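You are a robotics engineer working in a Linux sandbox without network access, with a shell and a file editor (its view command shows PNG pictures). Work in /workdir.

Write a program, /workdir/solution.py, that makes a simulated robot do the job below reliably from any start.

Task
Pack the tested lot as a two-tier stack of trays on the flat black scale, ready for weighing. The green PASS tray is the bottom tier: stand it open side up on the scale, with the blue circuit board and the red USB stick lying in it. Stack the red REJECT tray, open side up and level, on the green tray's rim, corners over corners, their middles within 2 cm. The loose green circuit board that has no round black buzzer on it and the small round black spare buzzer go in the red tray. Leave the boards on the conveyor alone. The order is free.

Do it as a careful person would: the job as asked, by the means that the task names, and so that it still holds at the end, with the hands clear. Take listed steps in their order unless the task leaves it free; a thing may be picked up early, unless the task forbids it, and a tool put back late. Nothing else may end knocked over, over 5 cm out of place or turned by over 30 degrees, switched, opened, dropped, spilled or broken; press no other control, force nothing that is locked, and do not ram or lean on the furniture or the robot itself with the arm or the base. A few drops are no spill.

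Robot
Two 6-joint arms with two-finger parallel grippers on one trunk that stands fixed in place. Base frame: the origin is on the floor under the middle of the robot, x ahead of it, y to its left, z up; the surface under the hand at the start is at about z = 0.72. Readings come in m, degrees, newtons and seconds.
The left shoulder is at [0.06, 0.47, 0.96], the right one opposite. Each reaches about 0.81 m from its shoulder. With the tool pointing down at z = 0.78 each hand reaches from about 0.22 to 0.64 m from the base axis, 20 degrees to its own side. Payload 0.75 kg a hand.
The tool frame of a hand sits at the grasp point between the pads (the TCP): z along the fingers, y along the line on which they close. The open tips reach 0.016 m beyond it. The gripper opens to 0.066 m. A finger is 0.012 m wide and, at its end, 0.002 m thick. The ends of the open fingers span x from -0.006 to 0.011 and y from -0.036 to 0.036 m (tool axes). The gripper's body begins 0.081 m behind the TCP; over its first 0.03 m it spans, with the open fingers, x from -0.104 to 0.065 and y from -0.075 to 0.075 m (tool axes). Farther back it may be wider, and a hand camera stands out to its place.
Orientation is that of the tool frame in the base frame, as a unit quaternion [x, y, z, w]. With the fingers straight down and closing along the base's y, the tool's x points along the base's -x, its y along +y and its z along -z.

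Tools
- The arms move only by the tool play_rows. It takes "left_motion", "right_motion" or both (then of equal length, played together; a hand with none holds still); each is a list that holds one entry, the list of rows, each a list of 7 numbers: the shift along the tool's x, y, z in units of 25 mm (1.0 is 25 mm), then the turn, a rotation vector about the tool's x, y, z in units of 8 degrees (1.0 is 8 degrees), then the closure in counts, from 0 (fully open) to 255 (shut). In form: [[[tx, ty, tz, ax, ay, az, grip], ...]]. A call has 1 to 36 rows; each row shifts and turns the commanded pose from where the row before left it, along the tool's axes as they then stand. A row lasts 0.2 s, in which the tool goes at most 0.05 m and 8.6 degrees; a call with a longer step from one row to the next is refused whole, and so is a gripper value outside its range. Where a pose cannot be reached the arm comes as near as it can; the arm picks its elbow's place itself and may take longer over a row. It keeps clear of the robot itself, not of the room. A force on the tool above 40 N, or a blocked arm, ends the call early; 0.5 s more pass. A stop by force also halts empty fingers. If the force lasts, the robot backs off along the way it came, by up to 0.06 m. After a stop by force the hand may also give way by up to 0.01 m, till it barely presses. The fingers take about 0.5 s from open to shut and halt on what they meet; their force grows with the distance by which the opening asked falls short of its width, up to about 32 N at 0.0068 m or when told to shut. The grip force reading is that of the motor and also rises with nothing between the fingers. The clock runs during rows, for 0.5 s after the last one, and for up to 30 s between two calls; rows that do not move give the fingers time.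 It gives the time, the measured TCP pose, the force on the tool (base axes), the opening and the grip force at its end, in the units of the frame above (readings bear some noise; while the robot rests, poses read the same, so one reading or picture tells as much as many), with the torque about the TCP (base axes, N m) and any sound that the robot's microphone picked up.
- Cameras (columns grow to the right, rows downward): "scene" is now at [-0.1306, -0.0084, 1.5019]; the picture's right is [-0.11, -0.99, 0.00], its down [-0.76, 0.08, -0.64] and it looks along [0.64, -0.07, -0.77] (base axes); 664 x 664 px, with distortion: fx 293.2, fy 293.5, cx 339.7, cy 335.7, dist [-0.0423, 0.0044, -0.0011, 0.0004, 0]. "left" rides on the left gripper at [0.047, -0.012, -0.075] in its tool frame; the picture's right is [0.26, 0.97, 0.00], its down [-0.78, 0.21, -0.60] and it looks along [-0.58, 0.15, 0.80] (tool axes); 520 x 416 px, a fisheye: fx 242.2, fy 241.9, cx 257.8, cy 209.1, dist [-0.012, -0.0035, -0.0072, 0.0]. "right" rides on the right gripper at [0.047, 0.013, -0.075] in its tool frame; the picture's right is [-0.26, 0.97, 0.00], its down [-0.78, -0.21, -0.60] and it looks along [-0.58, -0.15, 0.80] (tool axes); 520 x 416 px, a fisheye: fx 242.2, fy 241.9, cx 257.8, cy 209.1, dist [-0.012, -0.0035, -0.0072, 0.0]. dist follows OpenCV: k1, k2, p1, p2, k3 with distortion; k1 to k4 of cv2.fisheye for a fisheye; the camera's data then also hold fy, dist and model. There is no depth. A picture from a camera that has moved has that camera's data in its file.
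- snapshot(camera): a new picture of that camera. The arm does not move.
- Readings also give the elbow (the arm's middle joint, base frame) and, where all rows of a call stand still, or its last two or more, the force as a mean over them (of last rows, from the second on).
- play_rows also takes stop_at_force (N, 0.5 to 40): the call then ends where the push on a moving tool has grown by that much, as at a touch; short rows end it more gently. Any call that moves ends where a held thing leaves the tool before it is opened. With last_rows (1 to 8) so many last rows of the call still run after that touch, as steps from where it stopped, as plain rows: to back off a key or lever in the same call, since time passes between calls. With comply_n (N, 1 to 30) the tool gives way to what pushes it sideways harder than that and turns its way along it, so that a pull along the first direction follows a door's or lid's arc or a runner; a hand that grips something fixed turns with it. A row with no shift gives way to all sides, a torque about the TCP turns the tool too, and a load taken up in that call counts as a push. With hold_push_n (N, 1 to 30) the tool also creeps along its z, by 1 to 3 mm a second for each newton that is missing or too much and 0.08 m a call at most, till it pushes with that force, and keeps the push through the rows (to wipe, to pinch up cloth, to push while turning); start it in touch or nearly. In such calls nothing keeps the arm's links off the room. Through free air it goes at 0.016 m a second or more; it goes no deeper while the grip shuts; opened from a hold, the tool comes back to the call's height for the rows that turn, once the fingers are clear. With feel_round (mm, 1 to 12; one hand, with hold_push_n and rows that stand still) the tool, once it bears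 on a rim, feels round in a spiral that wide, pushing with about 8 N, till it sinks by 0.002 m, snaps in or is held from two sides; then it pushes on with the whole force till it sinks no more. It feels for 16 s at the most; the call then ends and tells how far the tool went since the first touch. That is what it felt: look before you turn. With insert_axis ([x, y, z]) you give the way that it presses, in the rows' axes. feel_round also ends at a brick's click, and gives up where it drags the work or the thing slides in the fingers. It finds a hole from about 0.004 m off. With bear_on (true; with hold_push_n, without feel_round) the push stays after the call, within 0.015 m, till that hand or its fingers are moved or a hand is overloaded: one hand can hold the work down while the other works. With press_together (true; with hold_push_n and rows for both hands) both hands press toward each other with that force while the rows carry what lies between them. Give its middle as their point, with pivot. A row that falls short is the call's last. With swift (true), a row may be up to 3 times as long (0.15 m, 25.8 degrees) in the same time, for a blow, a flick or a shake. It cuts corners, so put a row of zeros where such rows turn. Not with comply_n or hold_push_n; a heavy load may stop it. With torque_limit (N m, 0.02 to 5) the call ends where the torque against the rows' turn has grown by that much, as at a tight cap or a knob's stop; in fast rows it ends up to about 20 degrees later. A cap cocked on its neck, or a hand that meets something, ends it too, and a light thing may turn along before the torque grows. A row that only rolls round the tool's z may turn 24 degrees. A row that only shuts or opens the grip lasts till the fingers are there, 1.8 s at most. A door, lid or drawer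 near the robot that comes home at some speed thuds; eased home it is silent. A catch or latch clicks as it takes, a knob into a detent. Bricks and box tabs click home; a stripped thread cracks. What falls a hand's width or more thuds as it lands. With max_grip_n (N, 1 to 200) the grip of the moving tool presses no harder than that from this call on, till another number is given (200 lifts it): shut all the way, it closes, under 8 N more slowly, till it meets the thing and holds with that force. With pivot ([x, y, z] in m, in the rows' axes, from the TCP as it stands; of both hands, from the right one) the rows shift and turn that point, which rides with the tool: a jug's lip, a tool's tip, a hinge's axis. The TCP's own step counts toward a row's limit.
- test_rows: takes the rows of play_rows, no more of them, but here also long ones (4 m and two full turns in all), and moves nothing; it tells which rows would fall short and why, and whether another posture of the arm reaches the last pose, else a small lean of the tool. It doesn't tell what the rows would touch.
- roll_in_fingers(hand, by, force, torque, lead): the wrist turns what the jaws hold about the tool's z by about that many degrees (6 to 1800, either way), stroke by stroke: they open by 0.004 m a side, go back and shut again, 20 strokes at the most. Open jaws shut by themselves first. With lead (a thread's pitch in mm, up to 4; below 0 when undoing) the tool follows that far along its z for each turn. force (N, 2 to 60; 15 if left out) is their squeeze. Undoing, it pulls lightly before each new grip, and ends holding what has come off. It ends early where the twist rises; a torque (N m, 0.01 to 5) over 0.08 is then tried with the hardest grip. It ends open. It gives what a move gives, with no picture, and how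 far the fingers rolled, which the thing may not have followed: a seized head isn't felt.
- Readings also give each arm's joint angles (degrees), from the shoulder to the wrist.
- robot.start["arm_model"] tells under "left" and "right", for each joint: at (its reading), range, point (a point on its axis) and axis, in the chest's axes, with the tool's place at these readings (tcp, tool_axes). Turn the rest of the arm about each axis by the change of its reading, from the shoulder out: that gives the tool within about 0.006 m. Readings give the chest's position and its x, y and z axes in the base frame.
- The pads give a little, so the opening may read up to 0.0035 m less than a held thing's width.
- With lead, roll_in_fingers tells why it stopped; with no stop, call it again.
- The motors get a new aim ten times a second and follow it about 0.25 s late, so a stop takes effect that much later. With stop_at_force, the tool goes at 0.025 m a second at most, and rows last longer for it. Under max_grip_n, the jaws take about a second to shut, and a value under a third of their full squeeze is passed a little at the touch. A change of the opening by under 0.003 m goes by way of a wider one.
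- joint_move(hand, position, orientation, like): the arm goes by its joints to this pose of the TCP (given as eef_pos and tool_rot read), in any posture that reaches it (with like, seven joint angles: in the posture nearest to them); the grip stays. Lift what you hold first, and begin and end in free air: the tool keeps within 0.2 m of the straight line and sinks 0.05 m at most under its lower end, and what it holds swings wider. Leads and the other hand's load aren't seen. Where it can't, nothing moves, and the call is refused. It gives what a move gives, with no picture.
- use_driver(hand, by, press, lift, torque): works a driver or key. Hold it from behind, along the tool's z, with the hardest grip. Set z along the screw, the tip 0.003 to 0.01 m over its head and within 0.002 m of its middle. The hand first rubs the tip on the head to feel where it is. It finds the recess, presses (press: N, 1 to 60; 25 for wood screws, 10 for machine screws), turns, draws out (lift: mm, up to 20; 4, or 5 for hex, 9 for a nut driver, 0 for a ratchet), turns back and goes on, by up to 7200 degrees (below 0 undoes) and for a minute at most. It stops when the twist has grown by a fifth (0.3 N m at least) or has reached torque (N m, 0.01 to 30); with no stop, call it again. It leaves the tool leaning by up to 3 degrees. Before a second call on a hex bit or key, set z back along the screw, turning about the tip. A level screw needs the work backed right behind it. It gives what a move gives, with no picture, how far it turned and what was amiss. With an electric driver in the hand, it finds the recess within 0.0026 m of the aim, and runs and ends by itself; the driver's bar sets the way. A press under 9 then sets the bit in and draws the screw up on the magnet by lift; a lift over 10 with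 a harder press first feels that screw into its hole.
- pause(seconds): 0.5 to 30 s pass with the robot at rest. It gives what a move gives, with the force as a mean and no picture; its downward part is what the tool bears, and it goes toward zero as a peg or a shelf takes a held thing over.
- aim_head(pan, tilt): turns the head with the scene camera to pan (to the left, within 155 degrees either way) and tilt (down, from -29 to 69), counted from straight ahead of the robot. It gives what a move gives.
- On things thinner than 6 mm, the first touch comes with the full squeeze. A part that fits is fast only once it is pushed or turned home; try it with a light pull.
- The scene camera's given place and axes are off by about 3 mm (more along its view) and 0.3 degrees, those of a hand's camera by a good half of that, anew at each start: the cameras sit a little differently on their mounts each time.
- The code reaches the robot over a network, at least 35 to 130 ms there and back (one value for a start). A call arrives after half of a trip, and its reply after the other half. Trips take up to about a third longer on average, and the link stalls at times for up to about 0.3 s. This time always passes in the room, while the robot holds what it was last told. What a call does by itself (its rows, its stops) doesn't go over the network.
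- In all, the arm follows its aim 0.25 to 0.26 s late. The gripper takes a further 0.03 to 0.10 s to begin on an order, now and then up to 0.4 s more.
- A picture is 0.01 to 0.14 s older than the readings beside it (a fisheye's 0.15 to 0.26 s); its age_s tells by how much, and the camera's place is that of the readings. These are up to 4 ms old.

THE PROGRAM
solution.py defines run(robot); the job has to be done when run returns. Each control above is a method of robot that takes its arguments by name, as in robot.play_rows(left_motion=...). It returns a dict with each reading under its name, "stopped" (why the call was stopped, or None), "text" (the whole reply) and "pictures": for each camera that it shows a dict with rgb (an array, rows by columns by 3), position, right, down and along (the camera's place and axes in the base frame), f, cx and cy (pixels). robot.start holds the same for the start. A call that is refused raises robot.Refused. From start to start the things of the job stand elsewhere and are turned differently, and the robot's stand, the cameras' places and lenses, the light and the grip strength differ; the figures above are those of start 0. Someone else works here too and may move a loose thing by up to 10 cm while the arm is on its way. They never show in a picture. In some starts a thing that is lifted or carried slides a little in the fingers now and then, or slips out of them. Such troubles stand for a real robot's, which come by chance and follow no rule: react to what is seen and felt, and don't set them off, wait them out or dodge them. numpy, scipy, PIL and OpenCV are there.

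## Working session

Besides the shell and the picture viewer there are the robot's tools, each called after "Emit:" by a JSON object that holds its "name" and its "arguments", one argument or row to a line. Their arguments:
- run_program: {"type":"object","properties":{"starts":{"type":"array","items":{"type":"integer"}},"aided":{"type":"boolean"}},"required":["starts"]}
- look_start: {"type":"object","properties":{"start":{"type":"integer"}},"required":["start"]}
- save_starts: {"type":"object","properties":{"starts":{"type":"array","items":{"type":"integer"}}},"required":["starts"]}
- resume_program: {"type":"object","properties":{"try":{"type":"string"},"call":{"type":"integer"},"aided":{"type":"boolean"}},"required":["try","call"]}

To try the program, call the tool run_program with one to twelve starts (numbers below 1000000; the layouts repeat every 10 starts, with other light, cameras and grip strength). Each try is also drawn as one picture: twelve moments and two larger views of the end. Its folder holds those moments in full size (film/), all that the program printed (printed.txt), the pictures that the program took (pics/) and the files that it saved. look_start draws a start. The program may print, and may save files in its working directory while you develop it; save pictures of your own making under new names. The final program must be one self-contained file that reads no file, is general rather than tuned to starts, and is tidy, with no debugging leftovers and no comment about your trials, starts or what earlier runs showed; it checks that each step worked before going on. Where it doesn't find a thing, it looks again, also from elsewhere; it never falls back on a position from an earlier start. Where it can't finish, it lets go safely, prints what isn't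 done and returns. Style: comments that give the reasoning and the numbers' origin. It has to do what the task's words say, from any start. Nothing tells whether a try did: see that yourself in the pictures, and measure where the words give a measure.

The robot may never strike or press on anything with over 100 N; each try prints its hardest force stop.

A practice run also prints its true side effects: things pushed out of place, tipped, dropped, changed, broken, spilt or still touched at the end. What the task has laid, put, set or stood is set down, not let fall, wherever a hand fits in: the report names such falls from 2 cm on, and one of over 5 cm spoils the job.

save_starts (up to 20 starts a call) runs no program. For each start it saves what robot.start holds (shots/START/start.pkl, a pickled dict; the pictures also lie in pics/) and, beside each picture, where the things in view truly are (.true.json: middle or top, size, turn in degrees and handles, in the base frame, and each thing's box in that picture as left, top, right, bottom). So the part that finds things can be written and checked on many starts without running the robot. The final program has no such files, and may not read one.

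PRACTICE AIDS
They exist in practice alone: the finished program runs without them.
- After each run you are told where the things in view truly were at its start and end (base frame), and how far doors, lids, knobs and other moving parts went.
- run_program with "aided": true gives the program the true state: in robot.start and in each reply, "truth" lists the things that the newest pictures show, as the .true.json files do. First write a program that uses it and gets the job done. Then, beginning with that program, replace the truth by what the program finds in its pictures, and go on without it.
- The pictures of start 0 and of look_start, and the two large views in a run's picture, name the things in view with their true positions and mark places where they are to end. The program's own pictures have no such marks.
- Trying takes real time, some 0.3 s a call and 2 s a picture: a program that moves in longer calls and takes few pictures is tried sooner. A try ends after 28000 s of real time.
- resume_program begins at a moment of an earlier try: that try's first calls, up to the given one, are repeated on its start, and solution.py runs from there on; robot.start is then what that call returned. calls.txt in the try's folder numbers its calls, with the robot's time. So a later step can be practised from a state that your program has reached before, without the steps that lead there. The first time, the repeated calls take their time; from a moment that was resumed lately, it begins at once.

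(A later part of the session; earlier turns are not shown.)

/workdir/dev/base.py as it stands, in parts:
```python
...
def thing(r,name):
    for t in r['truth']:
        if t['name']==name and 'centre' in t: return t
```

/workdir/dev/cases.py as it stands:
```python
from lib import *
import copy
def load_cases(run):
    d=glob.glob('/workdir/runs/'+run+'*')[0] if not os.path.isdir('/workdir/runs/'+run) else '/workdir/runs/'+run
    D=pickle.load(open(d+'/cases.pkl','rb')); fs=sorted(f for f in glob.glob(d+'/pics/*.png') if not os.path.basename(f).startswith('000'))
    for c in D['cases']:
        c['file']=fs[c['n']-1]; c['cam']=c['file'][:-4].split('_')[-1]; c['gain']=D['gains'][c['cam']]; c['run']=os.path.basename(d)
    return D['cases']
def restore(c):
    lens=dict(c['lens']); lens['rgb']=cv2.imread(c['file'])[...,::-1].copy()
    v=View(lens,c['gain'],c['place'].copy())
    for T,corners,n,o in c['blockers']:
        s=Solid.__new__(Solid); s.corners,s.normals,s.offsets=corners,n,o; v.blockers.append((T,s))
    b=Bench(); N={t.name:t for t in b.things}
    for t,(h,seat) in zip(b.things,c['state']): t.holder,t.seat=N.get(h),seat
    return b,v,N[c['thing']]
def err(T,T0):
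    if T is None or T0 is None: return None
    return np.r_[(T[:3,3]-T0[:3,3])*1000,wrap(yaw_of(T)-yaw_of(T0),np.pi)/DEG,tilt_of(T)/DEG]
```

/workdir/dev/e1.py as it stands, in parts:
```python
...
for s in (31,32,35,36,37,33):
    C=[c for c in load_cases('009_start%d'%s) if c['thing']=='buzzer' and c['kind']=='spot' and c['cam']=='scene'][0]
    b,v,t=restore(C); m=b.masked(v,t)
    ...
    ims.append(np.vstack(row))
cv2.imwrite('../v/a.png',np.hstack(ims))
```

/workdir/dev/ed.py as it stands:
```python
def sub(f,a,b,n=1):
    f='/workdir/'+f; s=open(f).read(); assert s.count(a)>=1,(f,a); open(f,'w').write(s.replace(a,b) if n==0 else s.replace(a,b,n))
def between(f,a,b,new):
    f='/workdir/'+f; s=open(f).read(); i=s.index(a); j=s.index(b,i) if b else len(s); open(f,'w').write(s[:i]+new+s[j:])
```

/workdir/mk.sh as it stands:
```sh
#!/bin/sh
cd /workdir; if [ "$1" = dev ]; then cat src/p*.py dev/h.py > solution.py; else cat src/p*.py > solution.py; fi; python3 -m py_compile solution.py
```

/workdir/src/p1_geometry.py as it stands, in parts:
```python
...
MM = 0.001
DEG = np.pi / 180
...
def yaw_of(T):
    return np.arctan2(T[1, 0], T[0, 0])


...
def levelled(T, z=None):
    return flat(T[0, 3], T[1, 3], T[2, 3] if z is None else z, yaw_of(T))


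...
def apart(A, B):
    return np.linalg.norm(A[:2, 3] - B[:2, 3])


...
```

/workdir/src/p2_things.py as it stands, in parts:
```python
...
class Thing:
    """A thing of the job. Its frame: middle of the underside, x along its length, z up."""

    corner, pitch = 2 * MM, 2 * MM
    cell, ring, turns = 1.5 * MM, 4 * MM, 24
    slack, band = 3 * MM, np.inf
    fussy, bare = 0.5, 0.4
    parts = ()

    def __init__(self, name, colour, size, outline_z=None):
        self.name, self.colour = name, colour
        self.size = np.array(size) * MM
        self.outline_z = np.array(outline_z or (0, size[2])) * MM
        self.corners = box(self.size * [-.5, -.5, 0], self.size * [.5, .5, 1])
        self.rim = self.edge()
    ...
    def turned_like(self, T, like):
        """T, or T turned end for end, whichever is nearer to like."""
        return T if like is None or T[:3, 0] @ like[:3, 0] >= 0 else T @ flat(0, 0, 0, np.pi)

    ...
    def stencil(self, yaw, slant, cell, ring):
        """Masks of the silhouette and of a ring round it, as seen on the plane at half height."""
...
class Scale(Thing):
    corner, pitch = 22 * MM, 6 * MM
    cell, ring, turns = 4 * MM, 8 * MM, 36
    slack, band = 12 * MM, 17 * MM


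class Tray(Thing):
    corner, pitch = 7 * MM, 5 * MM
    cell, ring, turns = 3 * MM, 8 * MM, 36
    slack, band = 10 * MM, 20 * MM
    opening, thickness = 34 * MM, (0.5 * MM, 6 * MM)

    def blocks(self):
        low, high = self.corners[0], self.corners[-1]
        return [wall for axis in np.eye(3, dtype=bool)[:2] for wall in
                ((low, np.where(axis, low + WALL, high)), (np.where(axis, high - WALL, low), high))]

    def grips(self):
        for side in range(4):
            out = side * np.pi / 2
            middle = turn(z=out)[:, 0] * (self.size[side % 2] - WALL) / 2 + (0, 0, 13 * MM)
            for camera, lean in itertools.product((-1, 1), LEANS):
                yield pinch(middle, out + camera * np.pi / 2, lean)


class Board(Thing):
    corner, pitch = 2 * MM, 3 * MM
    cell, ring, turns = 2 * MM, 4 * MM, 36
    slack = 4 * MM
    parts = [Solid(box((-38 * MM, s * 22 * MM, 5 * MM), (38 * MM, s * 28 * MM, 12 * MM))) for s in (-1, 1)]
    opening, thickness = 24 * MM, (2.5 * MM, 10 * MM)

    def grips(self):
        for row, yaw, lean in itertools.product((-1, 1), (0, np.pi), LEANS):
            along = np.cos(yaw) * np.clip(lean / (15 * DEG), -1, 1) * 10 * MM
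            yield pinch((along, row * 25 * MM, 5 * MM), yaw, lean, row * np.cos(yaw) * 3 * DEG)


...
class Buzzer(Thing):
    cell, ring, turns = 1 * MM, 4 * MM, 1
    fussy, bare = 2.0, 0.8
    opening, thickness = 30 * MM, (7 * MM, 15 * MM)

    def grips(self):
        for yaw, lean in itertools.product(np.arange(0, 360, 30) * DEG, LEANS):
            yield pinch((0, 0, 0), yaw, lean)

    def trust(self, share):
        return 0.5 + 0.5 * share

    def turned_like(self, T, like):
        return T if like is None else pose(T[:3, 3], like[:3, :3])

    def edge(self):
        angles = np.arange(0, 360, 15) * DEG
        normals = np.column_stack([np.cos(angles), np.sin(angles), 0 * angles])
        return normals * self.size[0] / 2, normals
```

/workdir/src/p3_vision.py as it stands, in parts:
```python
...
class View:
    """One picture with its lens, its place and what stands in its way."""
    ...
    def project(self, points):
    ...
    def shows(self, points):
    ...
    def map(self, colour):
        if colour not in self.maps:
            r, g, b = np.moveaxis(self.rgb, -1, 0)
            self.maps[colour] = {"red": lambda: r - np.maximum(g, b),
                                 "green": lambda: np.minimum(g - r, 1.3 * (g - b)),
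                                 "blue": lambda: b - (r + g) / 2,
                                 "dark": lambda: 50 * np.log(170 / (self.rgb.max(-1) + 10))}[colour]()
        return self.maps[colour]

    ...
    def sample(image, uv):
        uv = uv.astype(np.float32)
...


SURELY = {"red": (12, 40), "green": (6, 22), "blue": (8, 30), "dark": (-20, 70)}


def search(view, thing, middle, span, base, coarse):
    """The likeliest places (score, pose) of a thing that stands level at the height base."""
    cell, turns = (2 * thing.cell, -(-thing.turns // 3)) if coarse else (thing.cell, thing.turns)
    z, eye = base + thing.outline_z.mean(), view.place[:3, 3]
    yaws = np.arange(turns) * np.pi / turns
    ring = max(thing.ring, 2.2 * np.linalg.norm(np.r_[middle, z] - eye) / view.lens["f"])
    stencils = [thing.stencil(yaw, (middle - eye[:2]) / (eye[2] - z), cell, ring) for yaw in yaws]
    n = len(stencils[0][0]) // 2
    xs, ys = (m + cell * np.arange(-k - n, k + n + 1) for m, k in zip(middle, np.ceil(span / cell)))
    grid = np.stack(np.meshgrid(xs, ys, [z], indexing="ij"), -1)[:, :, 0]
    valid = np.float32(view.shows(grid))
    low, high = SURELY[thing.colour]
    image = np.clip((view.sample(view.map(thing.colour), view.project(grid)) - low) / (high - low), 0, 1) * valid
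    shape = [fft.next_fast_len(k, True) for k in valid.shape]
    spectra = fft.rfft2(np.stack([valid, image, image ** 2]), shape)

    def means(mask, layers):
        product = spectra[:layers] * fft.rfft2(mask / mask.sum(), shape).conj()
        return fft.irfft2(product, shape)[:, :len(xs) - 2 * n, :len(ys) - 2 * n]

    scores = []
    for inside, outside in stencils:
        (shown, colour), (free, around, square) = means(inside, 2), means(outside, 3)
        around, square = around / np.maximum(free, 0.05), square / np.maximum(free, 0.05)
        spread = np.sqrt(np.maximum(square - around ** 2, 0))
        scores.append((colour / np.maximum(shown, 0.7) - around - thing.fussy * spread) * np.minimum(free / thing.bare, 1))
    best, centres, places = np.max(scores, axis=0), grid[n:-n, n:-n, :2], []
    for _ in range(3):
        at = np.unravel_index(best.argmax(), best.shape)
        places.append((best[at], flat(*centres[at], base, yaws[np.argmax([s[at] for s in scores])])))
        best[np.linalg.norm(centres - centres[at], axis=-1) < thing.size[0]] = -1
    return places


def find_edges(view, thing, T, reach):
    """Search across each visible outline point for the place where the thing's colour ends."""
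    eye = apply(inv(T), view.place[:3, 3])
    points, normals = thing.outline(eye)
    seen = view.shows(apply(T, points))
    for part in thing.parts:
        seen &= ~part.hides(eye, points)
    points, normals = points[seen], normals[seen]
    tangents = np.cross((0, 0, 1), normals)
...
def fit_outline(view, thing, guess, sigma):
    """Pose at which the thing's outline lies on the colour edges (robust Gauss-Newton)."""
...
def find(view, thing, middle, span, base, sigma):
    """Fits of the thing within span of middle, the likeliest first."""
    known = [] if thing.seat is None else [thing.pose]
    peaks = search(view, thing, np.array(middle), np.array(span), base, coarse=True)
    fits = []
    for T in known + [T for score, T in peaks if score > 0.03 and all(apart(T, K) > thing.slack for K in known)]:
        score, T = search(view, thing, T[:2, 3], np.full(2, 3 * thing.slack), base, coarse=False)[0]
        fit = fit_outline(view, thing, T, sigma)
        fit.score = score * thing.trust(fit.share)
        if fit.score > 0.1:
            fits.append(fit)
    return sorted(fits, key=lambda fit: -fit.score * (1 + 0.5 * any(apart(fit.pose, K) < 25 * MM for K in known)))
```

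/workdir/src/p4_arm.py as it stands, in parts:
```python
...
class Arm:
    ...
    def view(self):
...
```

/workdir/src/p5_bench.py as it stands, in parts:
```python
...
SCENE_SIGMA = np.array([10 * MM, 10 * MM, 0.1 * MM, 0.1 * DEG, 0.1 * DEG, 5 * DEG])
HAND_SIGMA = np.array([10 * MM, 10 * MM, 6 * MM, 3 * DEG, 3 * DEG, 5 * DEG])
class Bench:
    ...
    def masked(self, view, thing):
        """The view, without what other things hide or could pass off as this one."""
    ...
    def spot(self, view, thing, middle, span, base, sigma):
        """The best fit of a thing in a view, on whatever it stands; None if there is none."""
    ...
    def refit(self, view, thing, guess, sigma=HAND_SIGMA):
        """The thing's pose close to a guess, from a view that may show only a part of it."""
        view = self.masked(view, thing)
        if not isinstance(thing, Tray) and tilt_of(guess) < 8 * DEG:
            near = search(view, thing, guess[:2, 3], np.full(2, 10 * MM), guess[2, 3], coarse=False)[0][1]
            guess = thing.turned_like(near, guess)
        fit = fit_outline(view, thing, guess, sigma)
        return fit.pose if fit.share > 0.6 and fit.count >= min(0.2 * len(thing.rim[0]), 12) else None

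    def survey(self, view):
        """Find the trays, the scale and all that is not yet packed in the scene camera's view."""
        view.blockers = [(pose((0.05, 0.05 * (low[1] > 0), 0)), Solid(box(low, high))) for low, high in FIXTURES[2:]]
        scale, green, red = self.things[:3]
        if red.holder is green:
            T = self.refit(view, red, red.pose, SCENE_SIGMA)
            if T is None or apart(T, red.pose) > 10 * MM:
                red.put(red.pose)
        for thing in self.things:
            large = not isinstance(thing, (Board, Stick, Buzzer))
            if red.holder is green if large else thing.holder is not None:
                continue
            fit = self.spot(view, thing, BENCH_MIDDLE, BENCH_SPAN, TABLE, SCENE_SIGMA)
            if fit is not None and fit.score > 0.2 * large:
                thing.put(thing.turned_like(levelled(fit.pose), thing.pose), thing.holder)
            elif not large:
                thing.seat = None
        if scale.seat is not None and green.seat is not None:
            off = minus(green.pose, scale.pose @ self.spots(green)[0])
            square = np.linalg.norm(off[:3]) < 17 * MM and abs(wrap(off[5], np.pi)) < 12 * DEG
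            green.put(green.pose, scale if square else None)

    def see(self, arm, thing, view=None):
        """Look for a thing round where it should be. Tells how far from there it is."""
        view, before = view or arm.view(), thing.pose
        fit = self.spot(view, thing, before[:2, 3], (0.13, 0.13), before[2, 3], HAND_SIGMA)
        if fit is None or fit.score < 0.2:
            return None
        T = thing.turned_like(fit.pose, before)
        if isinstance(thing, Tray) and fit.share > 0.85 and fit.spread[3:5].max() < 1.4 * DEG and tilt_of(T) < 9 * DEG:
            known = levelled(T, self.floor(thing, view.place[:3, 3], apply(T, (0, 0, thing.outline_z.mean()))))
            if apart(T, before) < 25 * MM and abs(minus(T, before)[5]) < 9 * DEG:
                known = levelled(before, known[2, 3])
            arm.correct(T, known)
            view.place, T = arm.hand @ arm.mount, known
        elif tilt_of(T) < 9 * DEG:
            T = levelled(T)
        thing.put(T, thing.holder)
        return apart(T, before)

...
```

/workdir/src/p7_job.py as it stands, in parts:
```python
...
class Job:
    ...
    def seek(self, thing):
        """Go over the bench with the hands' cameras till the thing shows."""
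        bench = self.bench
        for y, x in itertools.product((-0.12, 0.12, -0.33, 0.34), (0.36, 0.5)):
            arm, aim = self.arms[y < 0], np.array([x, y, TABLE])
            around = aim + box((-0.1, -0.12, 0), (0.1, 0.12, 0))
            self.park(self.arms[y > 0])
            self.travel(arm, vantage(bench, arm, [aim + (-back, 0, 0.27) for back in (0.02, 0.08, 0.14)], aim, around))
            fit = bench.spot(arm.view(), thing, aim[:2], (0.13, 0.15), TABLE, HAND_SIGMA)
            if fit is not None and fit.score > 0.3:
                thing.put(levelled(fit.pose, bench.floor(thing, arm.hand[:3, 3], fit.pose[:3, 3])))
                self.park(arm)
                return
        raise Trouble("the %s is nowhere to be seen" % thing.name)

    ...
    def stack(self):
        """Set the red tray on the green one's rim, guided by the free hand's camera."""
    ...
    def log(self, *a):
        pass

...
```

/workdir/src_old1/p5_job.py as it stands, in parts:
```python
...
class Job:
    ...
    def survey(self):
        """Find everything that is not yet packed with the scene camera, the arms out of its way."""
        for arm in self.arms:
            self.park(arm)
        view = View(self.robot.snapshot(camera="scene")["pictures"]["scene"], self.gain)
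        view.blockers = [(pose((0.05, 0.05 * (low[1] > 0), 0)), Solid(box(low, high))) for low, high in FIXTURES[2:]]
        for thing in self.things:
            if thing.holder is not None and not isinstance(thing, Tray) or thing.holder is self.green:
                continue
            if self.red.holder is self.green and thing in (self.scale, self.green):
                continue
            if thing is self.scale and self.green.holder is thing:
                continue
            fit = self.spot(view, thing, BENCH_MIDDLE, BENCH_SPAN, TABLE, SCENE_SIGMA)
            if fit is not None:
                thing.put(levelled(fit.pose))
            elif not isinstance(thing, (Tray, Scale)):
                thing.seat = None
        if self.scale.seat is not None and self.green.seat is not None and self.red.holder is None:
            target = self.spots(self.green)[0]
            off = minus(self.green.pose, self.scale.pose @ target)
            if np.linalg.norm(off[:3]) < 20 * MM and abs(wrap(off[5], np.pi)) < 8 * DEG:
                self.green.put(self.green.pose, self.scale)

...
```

```bash
cd /workdir/dev && python3 - <<'E'
from ed import *
sub('src/p3_vision.py','"dark": (-20, 70)','"dark": (-15, 65)')
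between('src/p3_vision.py','def search(view','    ring = max(','''def search(view, thing, middle, span, base, cell, yaws):
    """The likeliest places (score, pose) of a thing that stands level at the height base."""
    z, eye = base + thing.outline_z.mean(), view.place[:3, 3]
    yaws = yaws[:1] if isinstance(thing, Buzzer) else yaws
''')
sub('src/p3_vision.py','''    image = np.clip((view.sample(view.map(thing.colour), view.project(grid)) - low) / (high - low), 0, 1) * valid
''','''    image = view.sample(view.map(thing.colour), view.project(grid))
    if thing.colour == "dark" and valid.any():
        image -= np.percentile(image[valid > 0], 35)
    image = np.clip((image - low) / (high - low), 0, 1) * valid
''')
sub('src/p3_vision.py','''def find_edges(''','''def search_near(view, thing, T, span):
    return search(view, thing, T[:2, 3], np.full(2, span), T[2, 3], thing.cell, yaw_of(T) + FINE_TURNS)[0]


def find_edges(''')
sub('src/p3_vision.py','''SURELY =''','''COARSE_TURNS, FINE_TURNS = np.arange(0, 180, 15) * DEG, np.array([0, -5, 5, -10, 10, -15, 15]) * DEG
SURELY =''')
sub('src/p3_vision.py','base, coarse=True)','base, 2 * thing.cell, COARSE_TURNS)')
sub('src/p3_vision.py','known = [] if thing.seat is None else [thing.pose]','known = [] if thing.seat is None else [levelled(thing.pose, base)]')
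sub('src/p3_vision.py','''    for T in known + [T for score, T in peaks if score > 0.03 and all(apart(T, K) > thing.slack for K in known)]:
        score, T = search(view, thing, T[:2, 3], np.full(2, 3 * thing.slack), base, coarse=False)[0]
''','''    for T in known + [T for score, T in peaks if score > 0.03]:
        score, T = search_near(view, thing, T, 3 * thing.slack)
''')
sub('src/p5_bench.py','''            near = search(view, thing, guess[:2, 3], np.full(2, 10 * MM), guess[2, 3], coarse=False)[0][1]
            guess = thing.turned_like(near, guess)
''','''            guess = search_near(view, thing, guess, 10 * MM)[1]
''')
sub('src/p2_things.py','cell, ring, turns = 1.5 * MM, 4 * MM, 24','cell, ring = 1.5 * MM, 4 * MM')
sub('src/p2_things.py','cell, ring, turns = 4 * MM, 8 * MM, 36','cell, ring = 4 * MM, 8 * MM')
sub('src/p2_things.py','cell, ring, turns = 3 * MM, 8 * MM, 36','cell, ring = 3 * MM, 8 * MM')
sub('src/p2_things.py','cell, ring, turns = 2 * MM, 4 * MM, 36','cell, ring = 2 * MM, 4 * MM')
sub('src/p2_things.py','cell, ring, turns = 1 * MM, 4 * MM, 1','cell, ring = 1 * MM, 4 * MM')
E
time OMP_NUM_THREADS=1 python3 reg.py 008 009 | grep -v "start30.*red tray"
```

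```text
BAD 009_start31 13 right buzzer None None
BAD 009_start33 9 right red tray [0.37, 0.69] [-24.1 -30.7  -1.3 -89.9   2. ]
BAD 009_start33 72 right red tray None None
BAD 009_start33 93 scene buzzer None None
BAD 009_start35 13 right buzzer [0.16, 0.29] [ 226.6 -357.1   -0.1    3.     0.2]
BAD 009_start35 23 right buzzer None None
BAD 009_start36 18 right buzzer None None
BAD 009_start39 98 scene scale None None
hand USB stick 20 score min 0.74 med 0.94 share min 0.85 med 1.00
hand blue board 20 score min 0.29 med 0.42 share min 0.63 med 0.72
hand buzzer 25 score min 0.15 med 0.34 share min 0.75 med 1.00
hand green board 10 score min 0.29 med 0.56 share min 0.64 med 0.85
hand green tray 33 score min 0.46 med 0.72 share min 0.96 med 1.00
hand red tray 35 score min 0.43 med 0.77 share min 0.98 med 1.00
scene USB stick 10 score min 0.71 med 0.88 share min 1.00 med 1.00
scene blue board 11 score min 0.47 med 0.57 share min 0.67 med 0.74
scene buzzer 12 score min 0.32 med 0.45 share min 0.62 med 0.83
scene green board 10 score min 0.24 med 0.59 share min 0.57 med 0.79
scene green tray 25 score min 0.43 med 0.66 share min 0.80 med 0.88
scene red tray 17 score min 0.33 med 0.62 share min 0.56 med 0.81
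scene scale 14 score min 0.18 med 0.29 share min 0.79 med 0.98
real	0m28.279s
user	0m54.669s
sys	0m0.948s
```

```bash
cd /workdir/dev && cat > e3.py <<'E'
from cases import *
def show(c,span):
    b,v,t=restore(c); m=b.masked(v,t); f=b.spot(v,t,*c['args'][:3],SCENE_SIGMA if c['cam']=='scene' else HAND_SIGMA)
    T=f.pose; z=T[2,3]+t.outline_z.mean(); g=np.linspace(-span,span,200)
    grid=np.stack(np.meshgrid(T[0,3]+g,T[1,3]+g,[z],indexing='ij'),-1)[:,:,0]; uv=v.project(grid)
    rgb=View.sample(v.lens['rgb'],uv)[...,::-1]; d=v.sample(v.map(t.colour),uv); ok=m.shows(grid); d-=np.percentile(d[ok],35)
    im=np.uint8(np.clip((d+15)/80,0,1)*255*ok); im=cv2.cvtColor(im,cv2.COLOR_GRAY2BGR)
    eye=v.place[:3,3]; ring=max(t.ring,2.2*np.linalg.norm(T[:3,3]-eye)/v.lens['f']); cell=2*span/199
    i,o=t.stencil(yaw_of(T),(T[:2,3]-eye[:2])/(eye[2]-z),cell,ring); n=len(i)//2
    for mk,col in((i,(0,0,255)),(o,(0,255,0))):
        cs,_=cv2.findContours(np.uint8(mk),cv2.RETR_LIST,cv2.CHAIN_APPROX_NONE); cv2.drawContours(im,cs,-1,col,1,offset=(100-n,100-n))
    cv2.putText(im,'%.2f'%f.score,(2,14),0,.5,(0,255,255)); return np.vstack([rgb,im])
C=sum([load_cases('009_start%d'%s) for s in (30,35,36,38,39)],[])
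B=[c for c in C if c['kind']=='spot' and c['thing']=='buzzer' and c['cam']!='scene' and (c['run'][-2:],c['call']) not in (('35',13),('35',23),('36',18))]
S=[c for c in C if c['kind']=='spot' and c['thing']=='scale' and c['call']==6]
cv2.imwrite('../v/a.png',np.hstack([show(c,.025) for c in B[4::3][:4]]+[show(c,.16) for c in S[:3]]))
E
python3 e3.py
```

```text
(no output)
```

View /workdir/v/a.png

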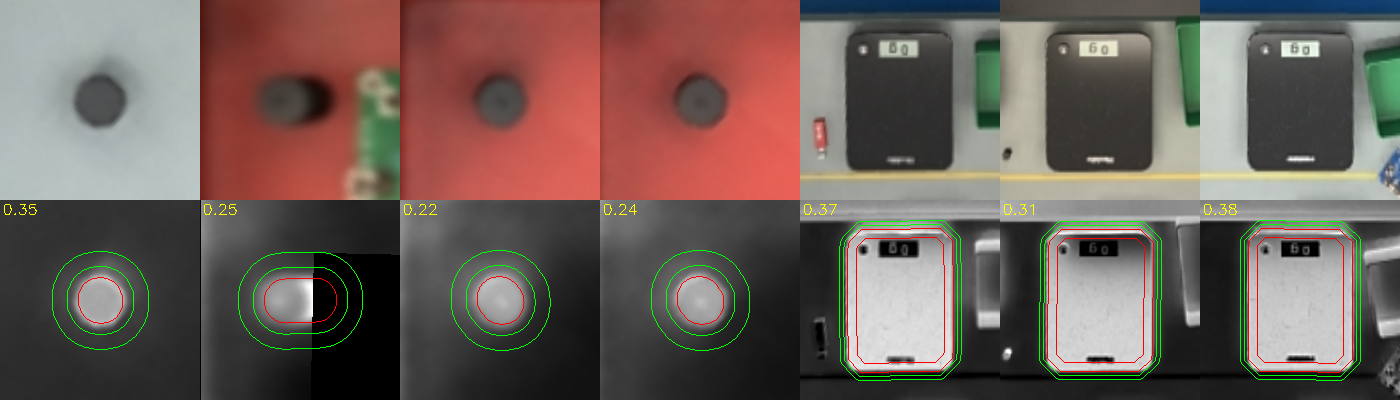

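```bash
cd /workdir/dev && python3 - <<'E'
from ed import *
sub('src/p3_vision.py','50 * np.log(170 / (self.rgb.max(-1) + 10))','-50 * np.log(self.rgb.max(-1) + 0.7 * np.ptp(self.rgb, axis=-1) + 10)')
sub('src/p3_vision.py','if fit.score > 0.1:','if fit.score > thing.faint and fit.share > 0.45:')
sub('src/p2_things.py','fussy, bare = 0.5, 0.4','fussy, bare, faint = 0.5, 0.4, 0.15')
sub('src/p2_things.py','fussy, bare = 2.0, 0.8','fussy, bare, faint = 2.0, 0.8, 0.12')
sub('src/p5_bench.py','if fit is not None and fit.score > 0.2 * large:','if fit is not None:')
sub('src/p5_bench.py','if fit is None or fit.score < 0.2:','if fit is None:')
sub('src/p7_job.py','if fit is not None and fit.score > 0.3:','if fit is not None and fit.score > 1.7 * thing.faint:')
E
OMP_NUM_THREADS=1 python3 reg.py 008 009 | grep -v "start30.*red tray"; python3 - <<'E'
from cases import *
C=load_cases('009_start33'); c=[c for c in C if c['call']==9][0]
b,v,t=restore(c); m=b.masked(v,t); T0=c['truth'][t.name]
print([(f.score,f.share,err(f.pose,T0)) for f in find(m,t,*c['args'])])
s,T=search_near(m,t,t.pose,.03); print(s,err(T,T0)); f=fit_outline(m,t,T,HAND_SIGMA); print(f.share,err(f.pose,T0))
E
```

```text
BAD 009_start31 13 right buzzer None None
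BAD 009_start33 9 right red tray [0.37, 0.69] [-24.1 -30.7  -1.3 -89.9   2. ]
BAD 009_start33 72 right red tray None None
BAD 009_start33 93 scene buzzer None None
BAD 009_start35 13 right buzzer None None
BAD 009_start35 23 right buzzer None None
BAD 009_start36 18 right buzzer None None
hand USB stick 20 score min 0.74 med 0.94 share min 0.85 med 1.00
hand blue board 20 score min 0.29 med 0.42 share min 0.63 med 0.72
hand buzzer 25 score min 0.17 med 0.34 share min 0.67 med 1.00
hand green board 10 score min 0.29 med 0.56 share min 0.64 med 0.85
hand green tray 33 score min 0.46 med 0.72 share min 0.96 med 1.00
hand red tray 35 score min 0.43 med 0.77 share min 0.98 med 1.00
scene USB stick 10 score min 0.71 med 0.88 share min 1.00 med 1.00
scene blue board 11 score min 0.47 med 0.57 share min 0.67 med 0.74
scene buzzer 12 score min 0.33 med 0.43 share min 0.67 med 0.90
scene green board 10 score min 0.24 med 0.59 share min 0.57 med 0.79
scene green tray 25 score min 0.43 med 0.66 share min 0.80 med 0.88
scene red tray 17 score min 0.33 med 0.62 share min 0.56 med 0.81
scene scale 15 score min 0.16 med 0.28 share min 0.79 med 0.99
[(np.float64(0.3724664816552104), np.float64(0.6911764705882353), array([-24.1, -30.7,  -1.3, -89.9,   2. ])), (np.float64(0.19630082056310283), np.float64(0.5915492957746479), array([ -4.3, -23.3,   1.5,  -0.2,   0.4]))]
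0.4314552 [ -6.5 -23.7  -0.   -5.1   0. ]
0.5915492957746479 [ -4.3 -23.3   1.5  -0.2   0.4]
```

```bash
cd /workdir/dev && python3 - <<'E'
from ed import *
sub('src/p2_things.py','slack, band = 10 * MM, 20 * MM','slack, band = 15 * MM, 20 * MM')
sub('src/p3_vision.py','search_near(view, thing, T, 3 * thing.slack)','search_near(view, thing, T, 10 * thing.cell)')
sub('src/p3_vision.py','np.maximum(shown, 0.7)','np.maximum(shown, 0.6)')
E
OMP_NUM_THREADS=1 python3 reg.py 008 009 | grep -v "start30.*red tray\|buzzer None"; cd ..; ./mk.sh dev; cd dev;  python3 c1.py | cut -c1-60 | head -3
```

```text
BAD 009_start33 72 right red tray None None
hand USB stick 20 score min 0.74 med 0.94 share min 0.85 med 1.00
hand blue board 20 score min 0.29 med 0.42 share min 0.63 med 0.72
hand buzzer 25 score min 0.18 med 0.34 share min 0.67 med 1.00
hand green board 10 score min 0.29 med 0.56 share min 0.64 med 0.85
hand green tray 33 score min 0.45 med 0.72 share min 0.95 med 1.00
hand red tray 36 score min 0.51 med 0.77 share min 0.98 med 1.00
scene USB stick 10 score min 0.71 med 0.88 share min 1.00 med 1.00
scene blue board 11 score min 0.47 med 0.57 share min 0.67 med 0.74
scene buzzer 12 score min 0.33 med 0.43 share min 0.67 med 0.90
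scene green board 10 score min 0.24 med 0.59 share min 0.57 med 0.79
scene green tray 25 score min 0.43 med 0.66 share min 0.79 med 0.88
scene red tray 17 score min 0.33 med 0.62 share min 0.56 med 0.81
scene scale 15 score min 0.16 med 0.28 share min 0.79 med 0.99
0 | bbr c5 l-28 r-117>-45 | gtr c1 l7 r61>46 | Usr c9 l7 r30
1 | bbr c2 l-14 r-11>-12 | gtl c0 l-0 r20>43 | Usr c7 l-7 r-
2 | bbr c5 l-28 r-86>-42 | gtl c0 l-0 r49>56 | Usr c7 l14 r-
```

```bash
cd /workdir && ls && wc -l src/*.py dev/h.py && cat mk.sh && ./mk.sh dev && wc -l solution.py
```

```text
__pycache__
dev
mk.sh
pics
runs
shots
solution.py
src
src_old1
start0
tools_show.py
v
  104 src/p1_geometry.py
  164 src/p2_things.py
  194 src/p3_vision.py
  254 src/p4_arm.py
  151 src/p5_bench.py
  118 src/p6_plan.py
  259 src/p7_job.py
   91 dev/h.py
 1335 total
#!/bin/sh
cd /workdir; if [ "$1" = dev ]; then cat src/p*.py dev/h.py > solution.py; else cat src/p*.py > solution.py; fi; python3 -m py_compile solution.py
1335 solution.py
```

```bash
cd /workdir && cat src/p7_job.py
```

```text
# ---------------------------------------------------------------- the job

PARKED = {"left": pose((0.30, 0.44, 0.99), down(np.pi)), "right": pose((0.30, -0.37, 0.99), down(np.pi))}
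TRAVEL_Z = 0.87
TRIES = 5


class Job:
    def __init__(self, robot):
        self.robot, self.bench = robot, Bench()
        self.arms = [Arm(robot, "left"), Arm(robot, "right")]
        self.gain = white_balance(robot.start["pictures"]["scene"])
        self.load = None

    def travel(self, arm, goal):
        """Take the empty hand to goal: up, across over everything on the bench, and down."""
        if arm.hand[2, 3] < TRAVEL_Z - 10 * MM:
            arm.move(raised(arm.hand, TRAVEL_Z - arm.hand[2, 3]))
        arm.grip = 0
        high = raised(goal, max(TRAVEL_Z - goal[2, 3], 0))
        arm.run(arm.swing(high))
        if high[2, 3] > goal[2, 3]:
            arm.move(goal)

    def park(self, arm):
        if np.abs(minus(arm.hand, PARKED[arm.side])[:3]).max() > 30 * MM:
            self.travel(arm, PARKED[arm.side])

    def survey(self):
        for arm in self.arms:
            self.park(arm)
        self.bench.survey(View(self.robot.snapshot(camera="scene")["pictures"]["scene"], self.gain))

    def seek(self, thing):
        """Go over the bench with the hands' cameras till the thing shows."""
        bench = self.bench
        for y, x in itertools.product((-0.12, 0.12, -0.33, 0.34), (0.36, 0.5)):
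            arm, aim = self.arms[y < 0], np.array([x, y, TABLE])
            around = aim + box((-0.1, -0.12, 0), (0.1, 0.12, 0))
            self.park(self.arms[y > 0])
            self.travel(arm, vantage(bench, arm, [aim + (-back, 0, 0.27) for back in (0.02, 0.08, 0.14)], aim, around))
            fit = bench.spot(arm.view(), thing, aim[:2], (0.13, 0.15), TABLE, HAND_SIGMA)
            if fit is not None and fit.score > 1.7 * thing.faint:
                thing.put(levelled(fit.pose, bench.floor(thing, arm.hand[:3, 3], fit.pose[:3, 3])))
                self.park(arm)
                return
        raise Trouble("the %s is nowhere to be seen" % thing.name)

    def look(self, arm, thing, view=None):
        moved = self.bench.see(arm, thing, view)
        if moved is None:
            if not isinstance(thing, Tray):
                self.bench.misses.append((thing, thing.pose))
            raise Trouble("the %s is not where it was seen" % thing.name)
        return moved

    def pick(self, thing):
        """Close in on a thing until it is seen to lie still under the fingers, and grip it."""
        bench, used = self.bench, None
        plan = make_plan(bench, self.arms, thing)
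        for _ in range(6):
            arm = plan.arm
            if used not in (None, arm):
                self.park(used)
            if used is not arm and not isinstance(thing, Tray):
                self.check(plan)
            used = arm
            self.travel(arm, raised(thing.pose @ plan.grip, 90 * MM))
            if self.look(arm, thing) > 15 * MM or not way(bench, plan, thing.pose, plan.target, arm.q):
                plan = make_plan(bench, self.arms, thing)
                continue
            arm.move(raised(thing.pose @ plan.grip, 35 * MM))
            T = bench.refit(arm.view(), thing, thing.pose)
            if T is not None and apart(T, thing.pose) < 8 * MM:
                break
        else:
            raise Trouble("the %s does not lie still" % thing.name)
        thing.put(T if tilt_of(thing.pose) > 1 * DEG else levelled(T))
        goal = thing.pose @ plan.grip
        arm.open(thing.opening)
        if isinstance(thing, Tray):
            arm.move(raised(goal, 26 * MM))
            arm.move(goal, 8 * MM, free=False)
        else:
            arm.touch_down(goal, 14 * MM)
        if arm.hand[2, 3] - goal[2, 3] > 11 * MM:
            raise Trouble("the fingers came down on top of the %s" % thing.name)
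        self.load = plan
        arm.open(0)
        if not thing.thickness[0] < arm.gap < thing.thickness[1]:
            self.load = None
            raise Trouble("the fingers missed the %s" % thing.name)
        plan.grip = inv(thing.pose) @ arm.hand
        return plan

    def carry(self, plan, end):
        path = way(self.bench, plan, plan.held, end, plan.arm.q)
        if path is None:
            raise Trouble("there is no way to carry the %s" % plan.thing.name)
        plan.arm.trace(path)
        if plan.arm.gap < plan.thing.thickness[0]:
            raise Trouble("the %s slipped out" % plan.thing.name)

    def release(self, arm):
        self.load = None
        arm.open(arm.gap + 8 * MM)
        arm.move(raised(arm.hand, 45 * MM), 10 * MM)

    def lay(self, thing):
        """Put a thing on the scale or in its tray, and see that it lies there."""
        bench, plan = self.bench, self.pick(thing)
        arm, home = plan.arm, plan.home
        self.carry(plan, plan.target)
        view = arm.view()
        held = bench.refit(view, thing, plan.held)
        if held is not None:
            plan.grip = inv(held) @ arm.hand
        if home is not bench.scale:
            view.blockers.append((plan.held, Solid(thing.corners, 8 * MM)))
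            T = bench.refit(view, home, home.pose)
            if T is None:
                arm.move(raised(arm.hand, 60 * MM))
                self.look(arm, home)
                self.carry(plan, plan.target)
            else:
                home.put(levelled(T, home.pose[2, 3]), home.holder)
        goal = plan.target @ plan.grip
        arm.move(raised(goal, arm.hand[2, 3] - goal[2, 3] - 5 * MM))
        arm.move(raised(goal, 24 * MM), 12 * MM)
        if arm.touch_down(goal, 12 * MM) > 16 * MM:
            raise Trouble("something is in the way of the %s" % thing.name)
        thing.put(plan.target)
        self.release(arm)
        if home is not bench.scale:
            self.check(plan, thing)

    def check(self, plan, *more):
        """Look into the plan's tray from above, with the hand turned much as it is for the plan."""
        tray, middle = plan.home, apply(plan.home.pose, (0, 0, 20 * MM))
        near = plan.arm.chain.shoulder - middle
        near *= (1, 1, 0) / np.linalg.norm(near[:2])
        eyes = [middle + near * shift + (0, 0, 0.2) for shift in (0, 0.03, 0.06)]
        rim = apply(raised(tray.pose, tray.size[2]), tray.rim[0])
        self.travel(plan.arm, vantage(self.bench, plan.arm, eyes, middle, rim, like=plan.target @ plan.grip))
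        self.contents(plan.arm, tray, *more)

    def contents(self, arm, tray, *more):
        """See that the tray stands where it should, with all that it should hold so far."""
        view = arm.view()
        self.look(arm, tray, view)
        for thing in self.bench.things[3:]:
            if (thing in more or thing.holder is tray) and not self.bench.lies_in(arm, view, thing):
                raise Trouble("the %s does not lie in the %s" % (thing.name, tray.name))

    def post(self, plan, watcher):
        """A pose from which the free hand's camera looks down on both rims, clear of the other hand."""
        arm, green, final = plan.arm, plan.home, plan.target @ plan.grip
        middle, side = green.pose[:3, 3], np.sign(watcher.chain.shoulder[1])
        rims = np.vstack([apply(raised(green.pose, z), green.rim[0]) for z in (35 * MM, 85 * MM)])
        beside = np.vstack([arm.balls(raised(final, z), arm.q, 20 * MM)[:-4] for z in (0, 30 * MM, 60 * MM)])
        eyes = [middle + (0, side * y, z) for y in (0.072, 0.12) for z in (0.28, 0.24)]
        return vantage(self.bench, watcher, eyes, middle + (0, 0, 50 * MM), rims, beside=beside)

    def stack(self):
        """Set the red tray on the green one's rim, guided by the free hand's camera."""
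        bench = self.bench
        green, red, plan = bench.green, bench.red, self.pick(bench.red)
        arm, watcher = plan.arm, self.arms[plan.arm is self.arms[0]]
        self.travel(watcher, self.post(plan, watcher))
        self.contents(watcher, green)
        self.carry(plan, plan.target)

        def offset(guess):
            view = watcher.view()
            body = Solid(box((-0.104, -0.075, -0.25), (0.065, 0.075, -0.081)), 8 * MM)
            view.blockers += [(arm.hand, solid) for solid in finger_solids(arm.gap, 10 * MM) + [body]]
            T = bench.refit(view, red, guess)
            if T is None:
                raise Trouble("the red tray is not to be seen over the green one")
            plan.grip = inv(T) @ arm.hand
            self.log("seen", T, plan)
            return minus(T, plan.target)

        offset(plan.held)
        for height in (17 * MM, 11 * MM):
            arm.move(raised(plan.target, height) @ plan.grip, 12 * MM)
            offset(plan.held)
        aim = np.zeros(6)
        for again in (True, True, False):
            arm.touch_down(plus(plan.target, aim) @ plan.grip, 6 * MM, 2 * MM)
            off = offset(plan.held)
            if not again or np.linalg.norm(off[:2]) < 2 * MM and np.abs(off[3:]).max() < 1.5 * DEG:
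                break
            aim[:2] -= 0.7 * np.clip(off[:2], -3 * MM, 3 * MM)
            arm.move(raised(arm.hand, 16 * MM), 8 * MM)
        red.put(plan.target)
        self.release(arm)
        self.park(arm)
        off = offset(plan.target)
        red.put(plus(plan.target, off))
        if np.abs(off[:2]).max() > 8 * MM or abs(off[5]) > 5 * DEG or tilt_of(red.pose) > 2.5 * DEG:
            raise Trouble("the red tray does not stand squarely on the green one")
        red.put(levelled(red.pose, plan.target[2, 3]), green)

    def log(self, *a):
        pass

    def recover(self):
        """Set down what is still held, where it came from or else where it is, and free the hands."""
        plan = self.load
        if plan is not None and plan.arm.gap > plan.thing.thickness[0]:
            for other in self.arms:
                if other is not plan.arm:
                    self.park(other)
            with contextlib.suppress(Trouble):
                if apart(plan.held, plan.thing.pose) > 10 * MM:
                    self.carry(plan, plan.thing.pose)
            goal = levelled(plan.held, TABLE) @ plan.grip
            with contextlib.suppress(Trouble):
                plan.arm.touch_down(goal, max(plan.arm.hand[2, 3] - goal[2, 3] - 10 * MM, 0), 4 * MM)
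        self.load = None
        for arm in self.arms:
            if arm.grip == 255:
                self.release(arm)

    def work(self):
        bench = self.bench
        self.robot.aim_head(pan=0, tilt=55)
        for arm in self.arms:
            arm.resync()
        tries = collections.Counter()
        while True:
            try:
                self.recover()
                self.survey()
                if not bench.todo():
                    return
                thing = bench.todo()[0]
                tries[thing] += 1
                if tries[thing] > TRIES:
                    return
                for needed in (bench.homes[thing], thing):
                    if needed.seat is None:
                        self.seek(needed)
                self.stack() if thing is bench.red else self.lay(thing)
            except Trouble as trouble:
                print("Trying again, as %s." % trouble)
                tries[None] += 1
                if tries[None] > 4 * TRIES:
                    return


def run(robot):
    job = Job(robot)
    job.work()
    for thing in job.bench.todo():
        print("Not done: the %s is not in its place on the %s." % (thing.name, job.bench.homes[thing].name))
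```

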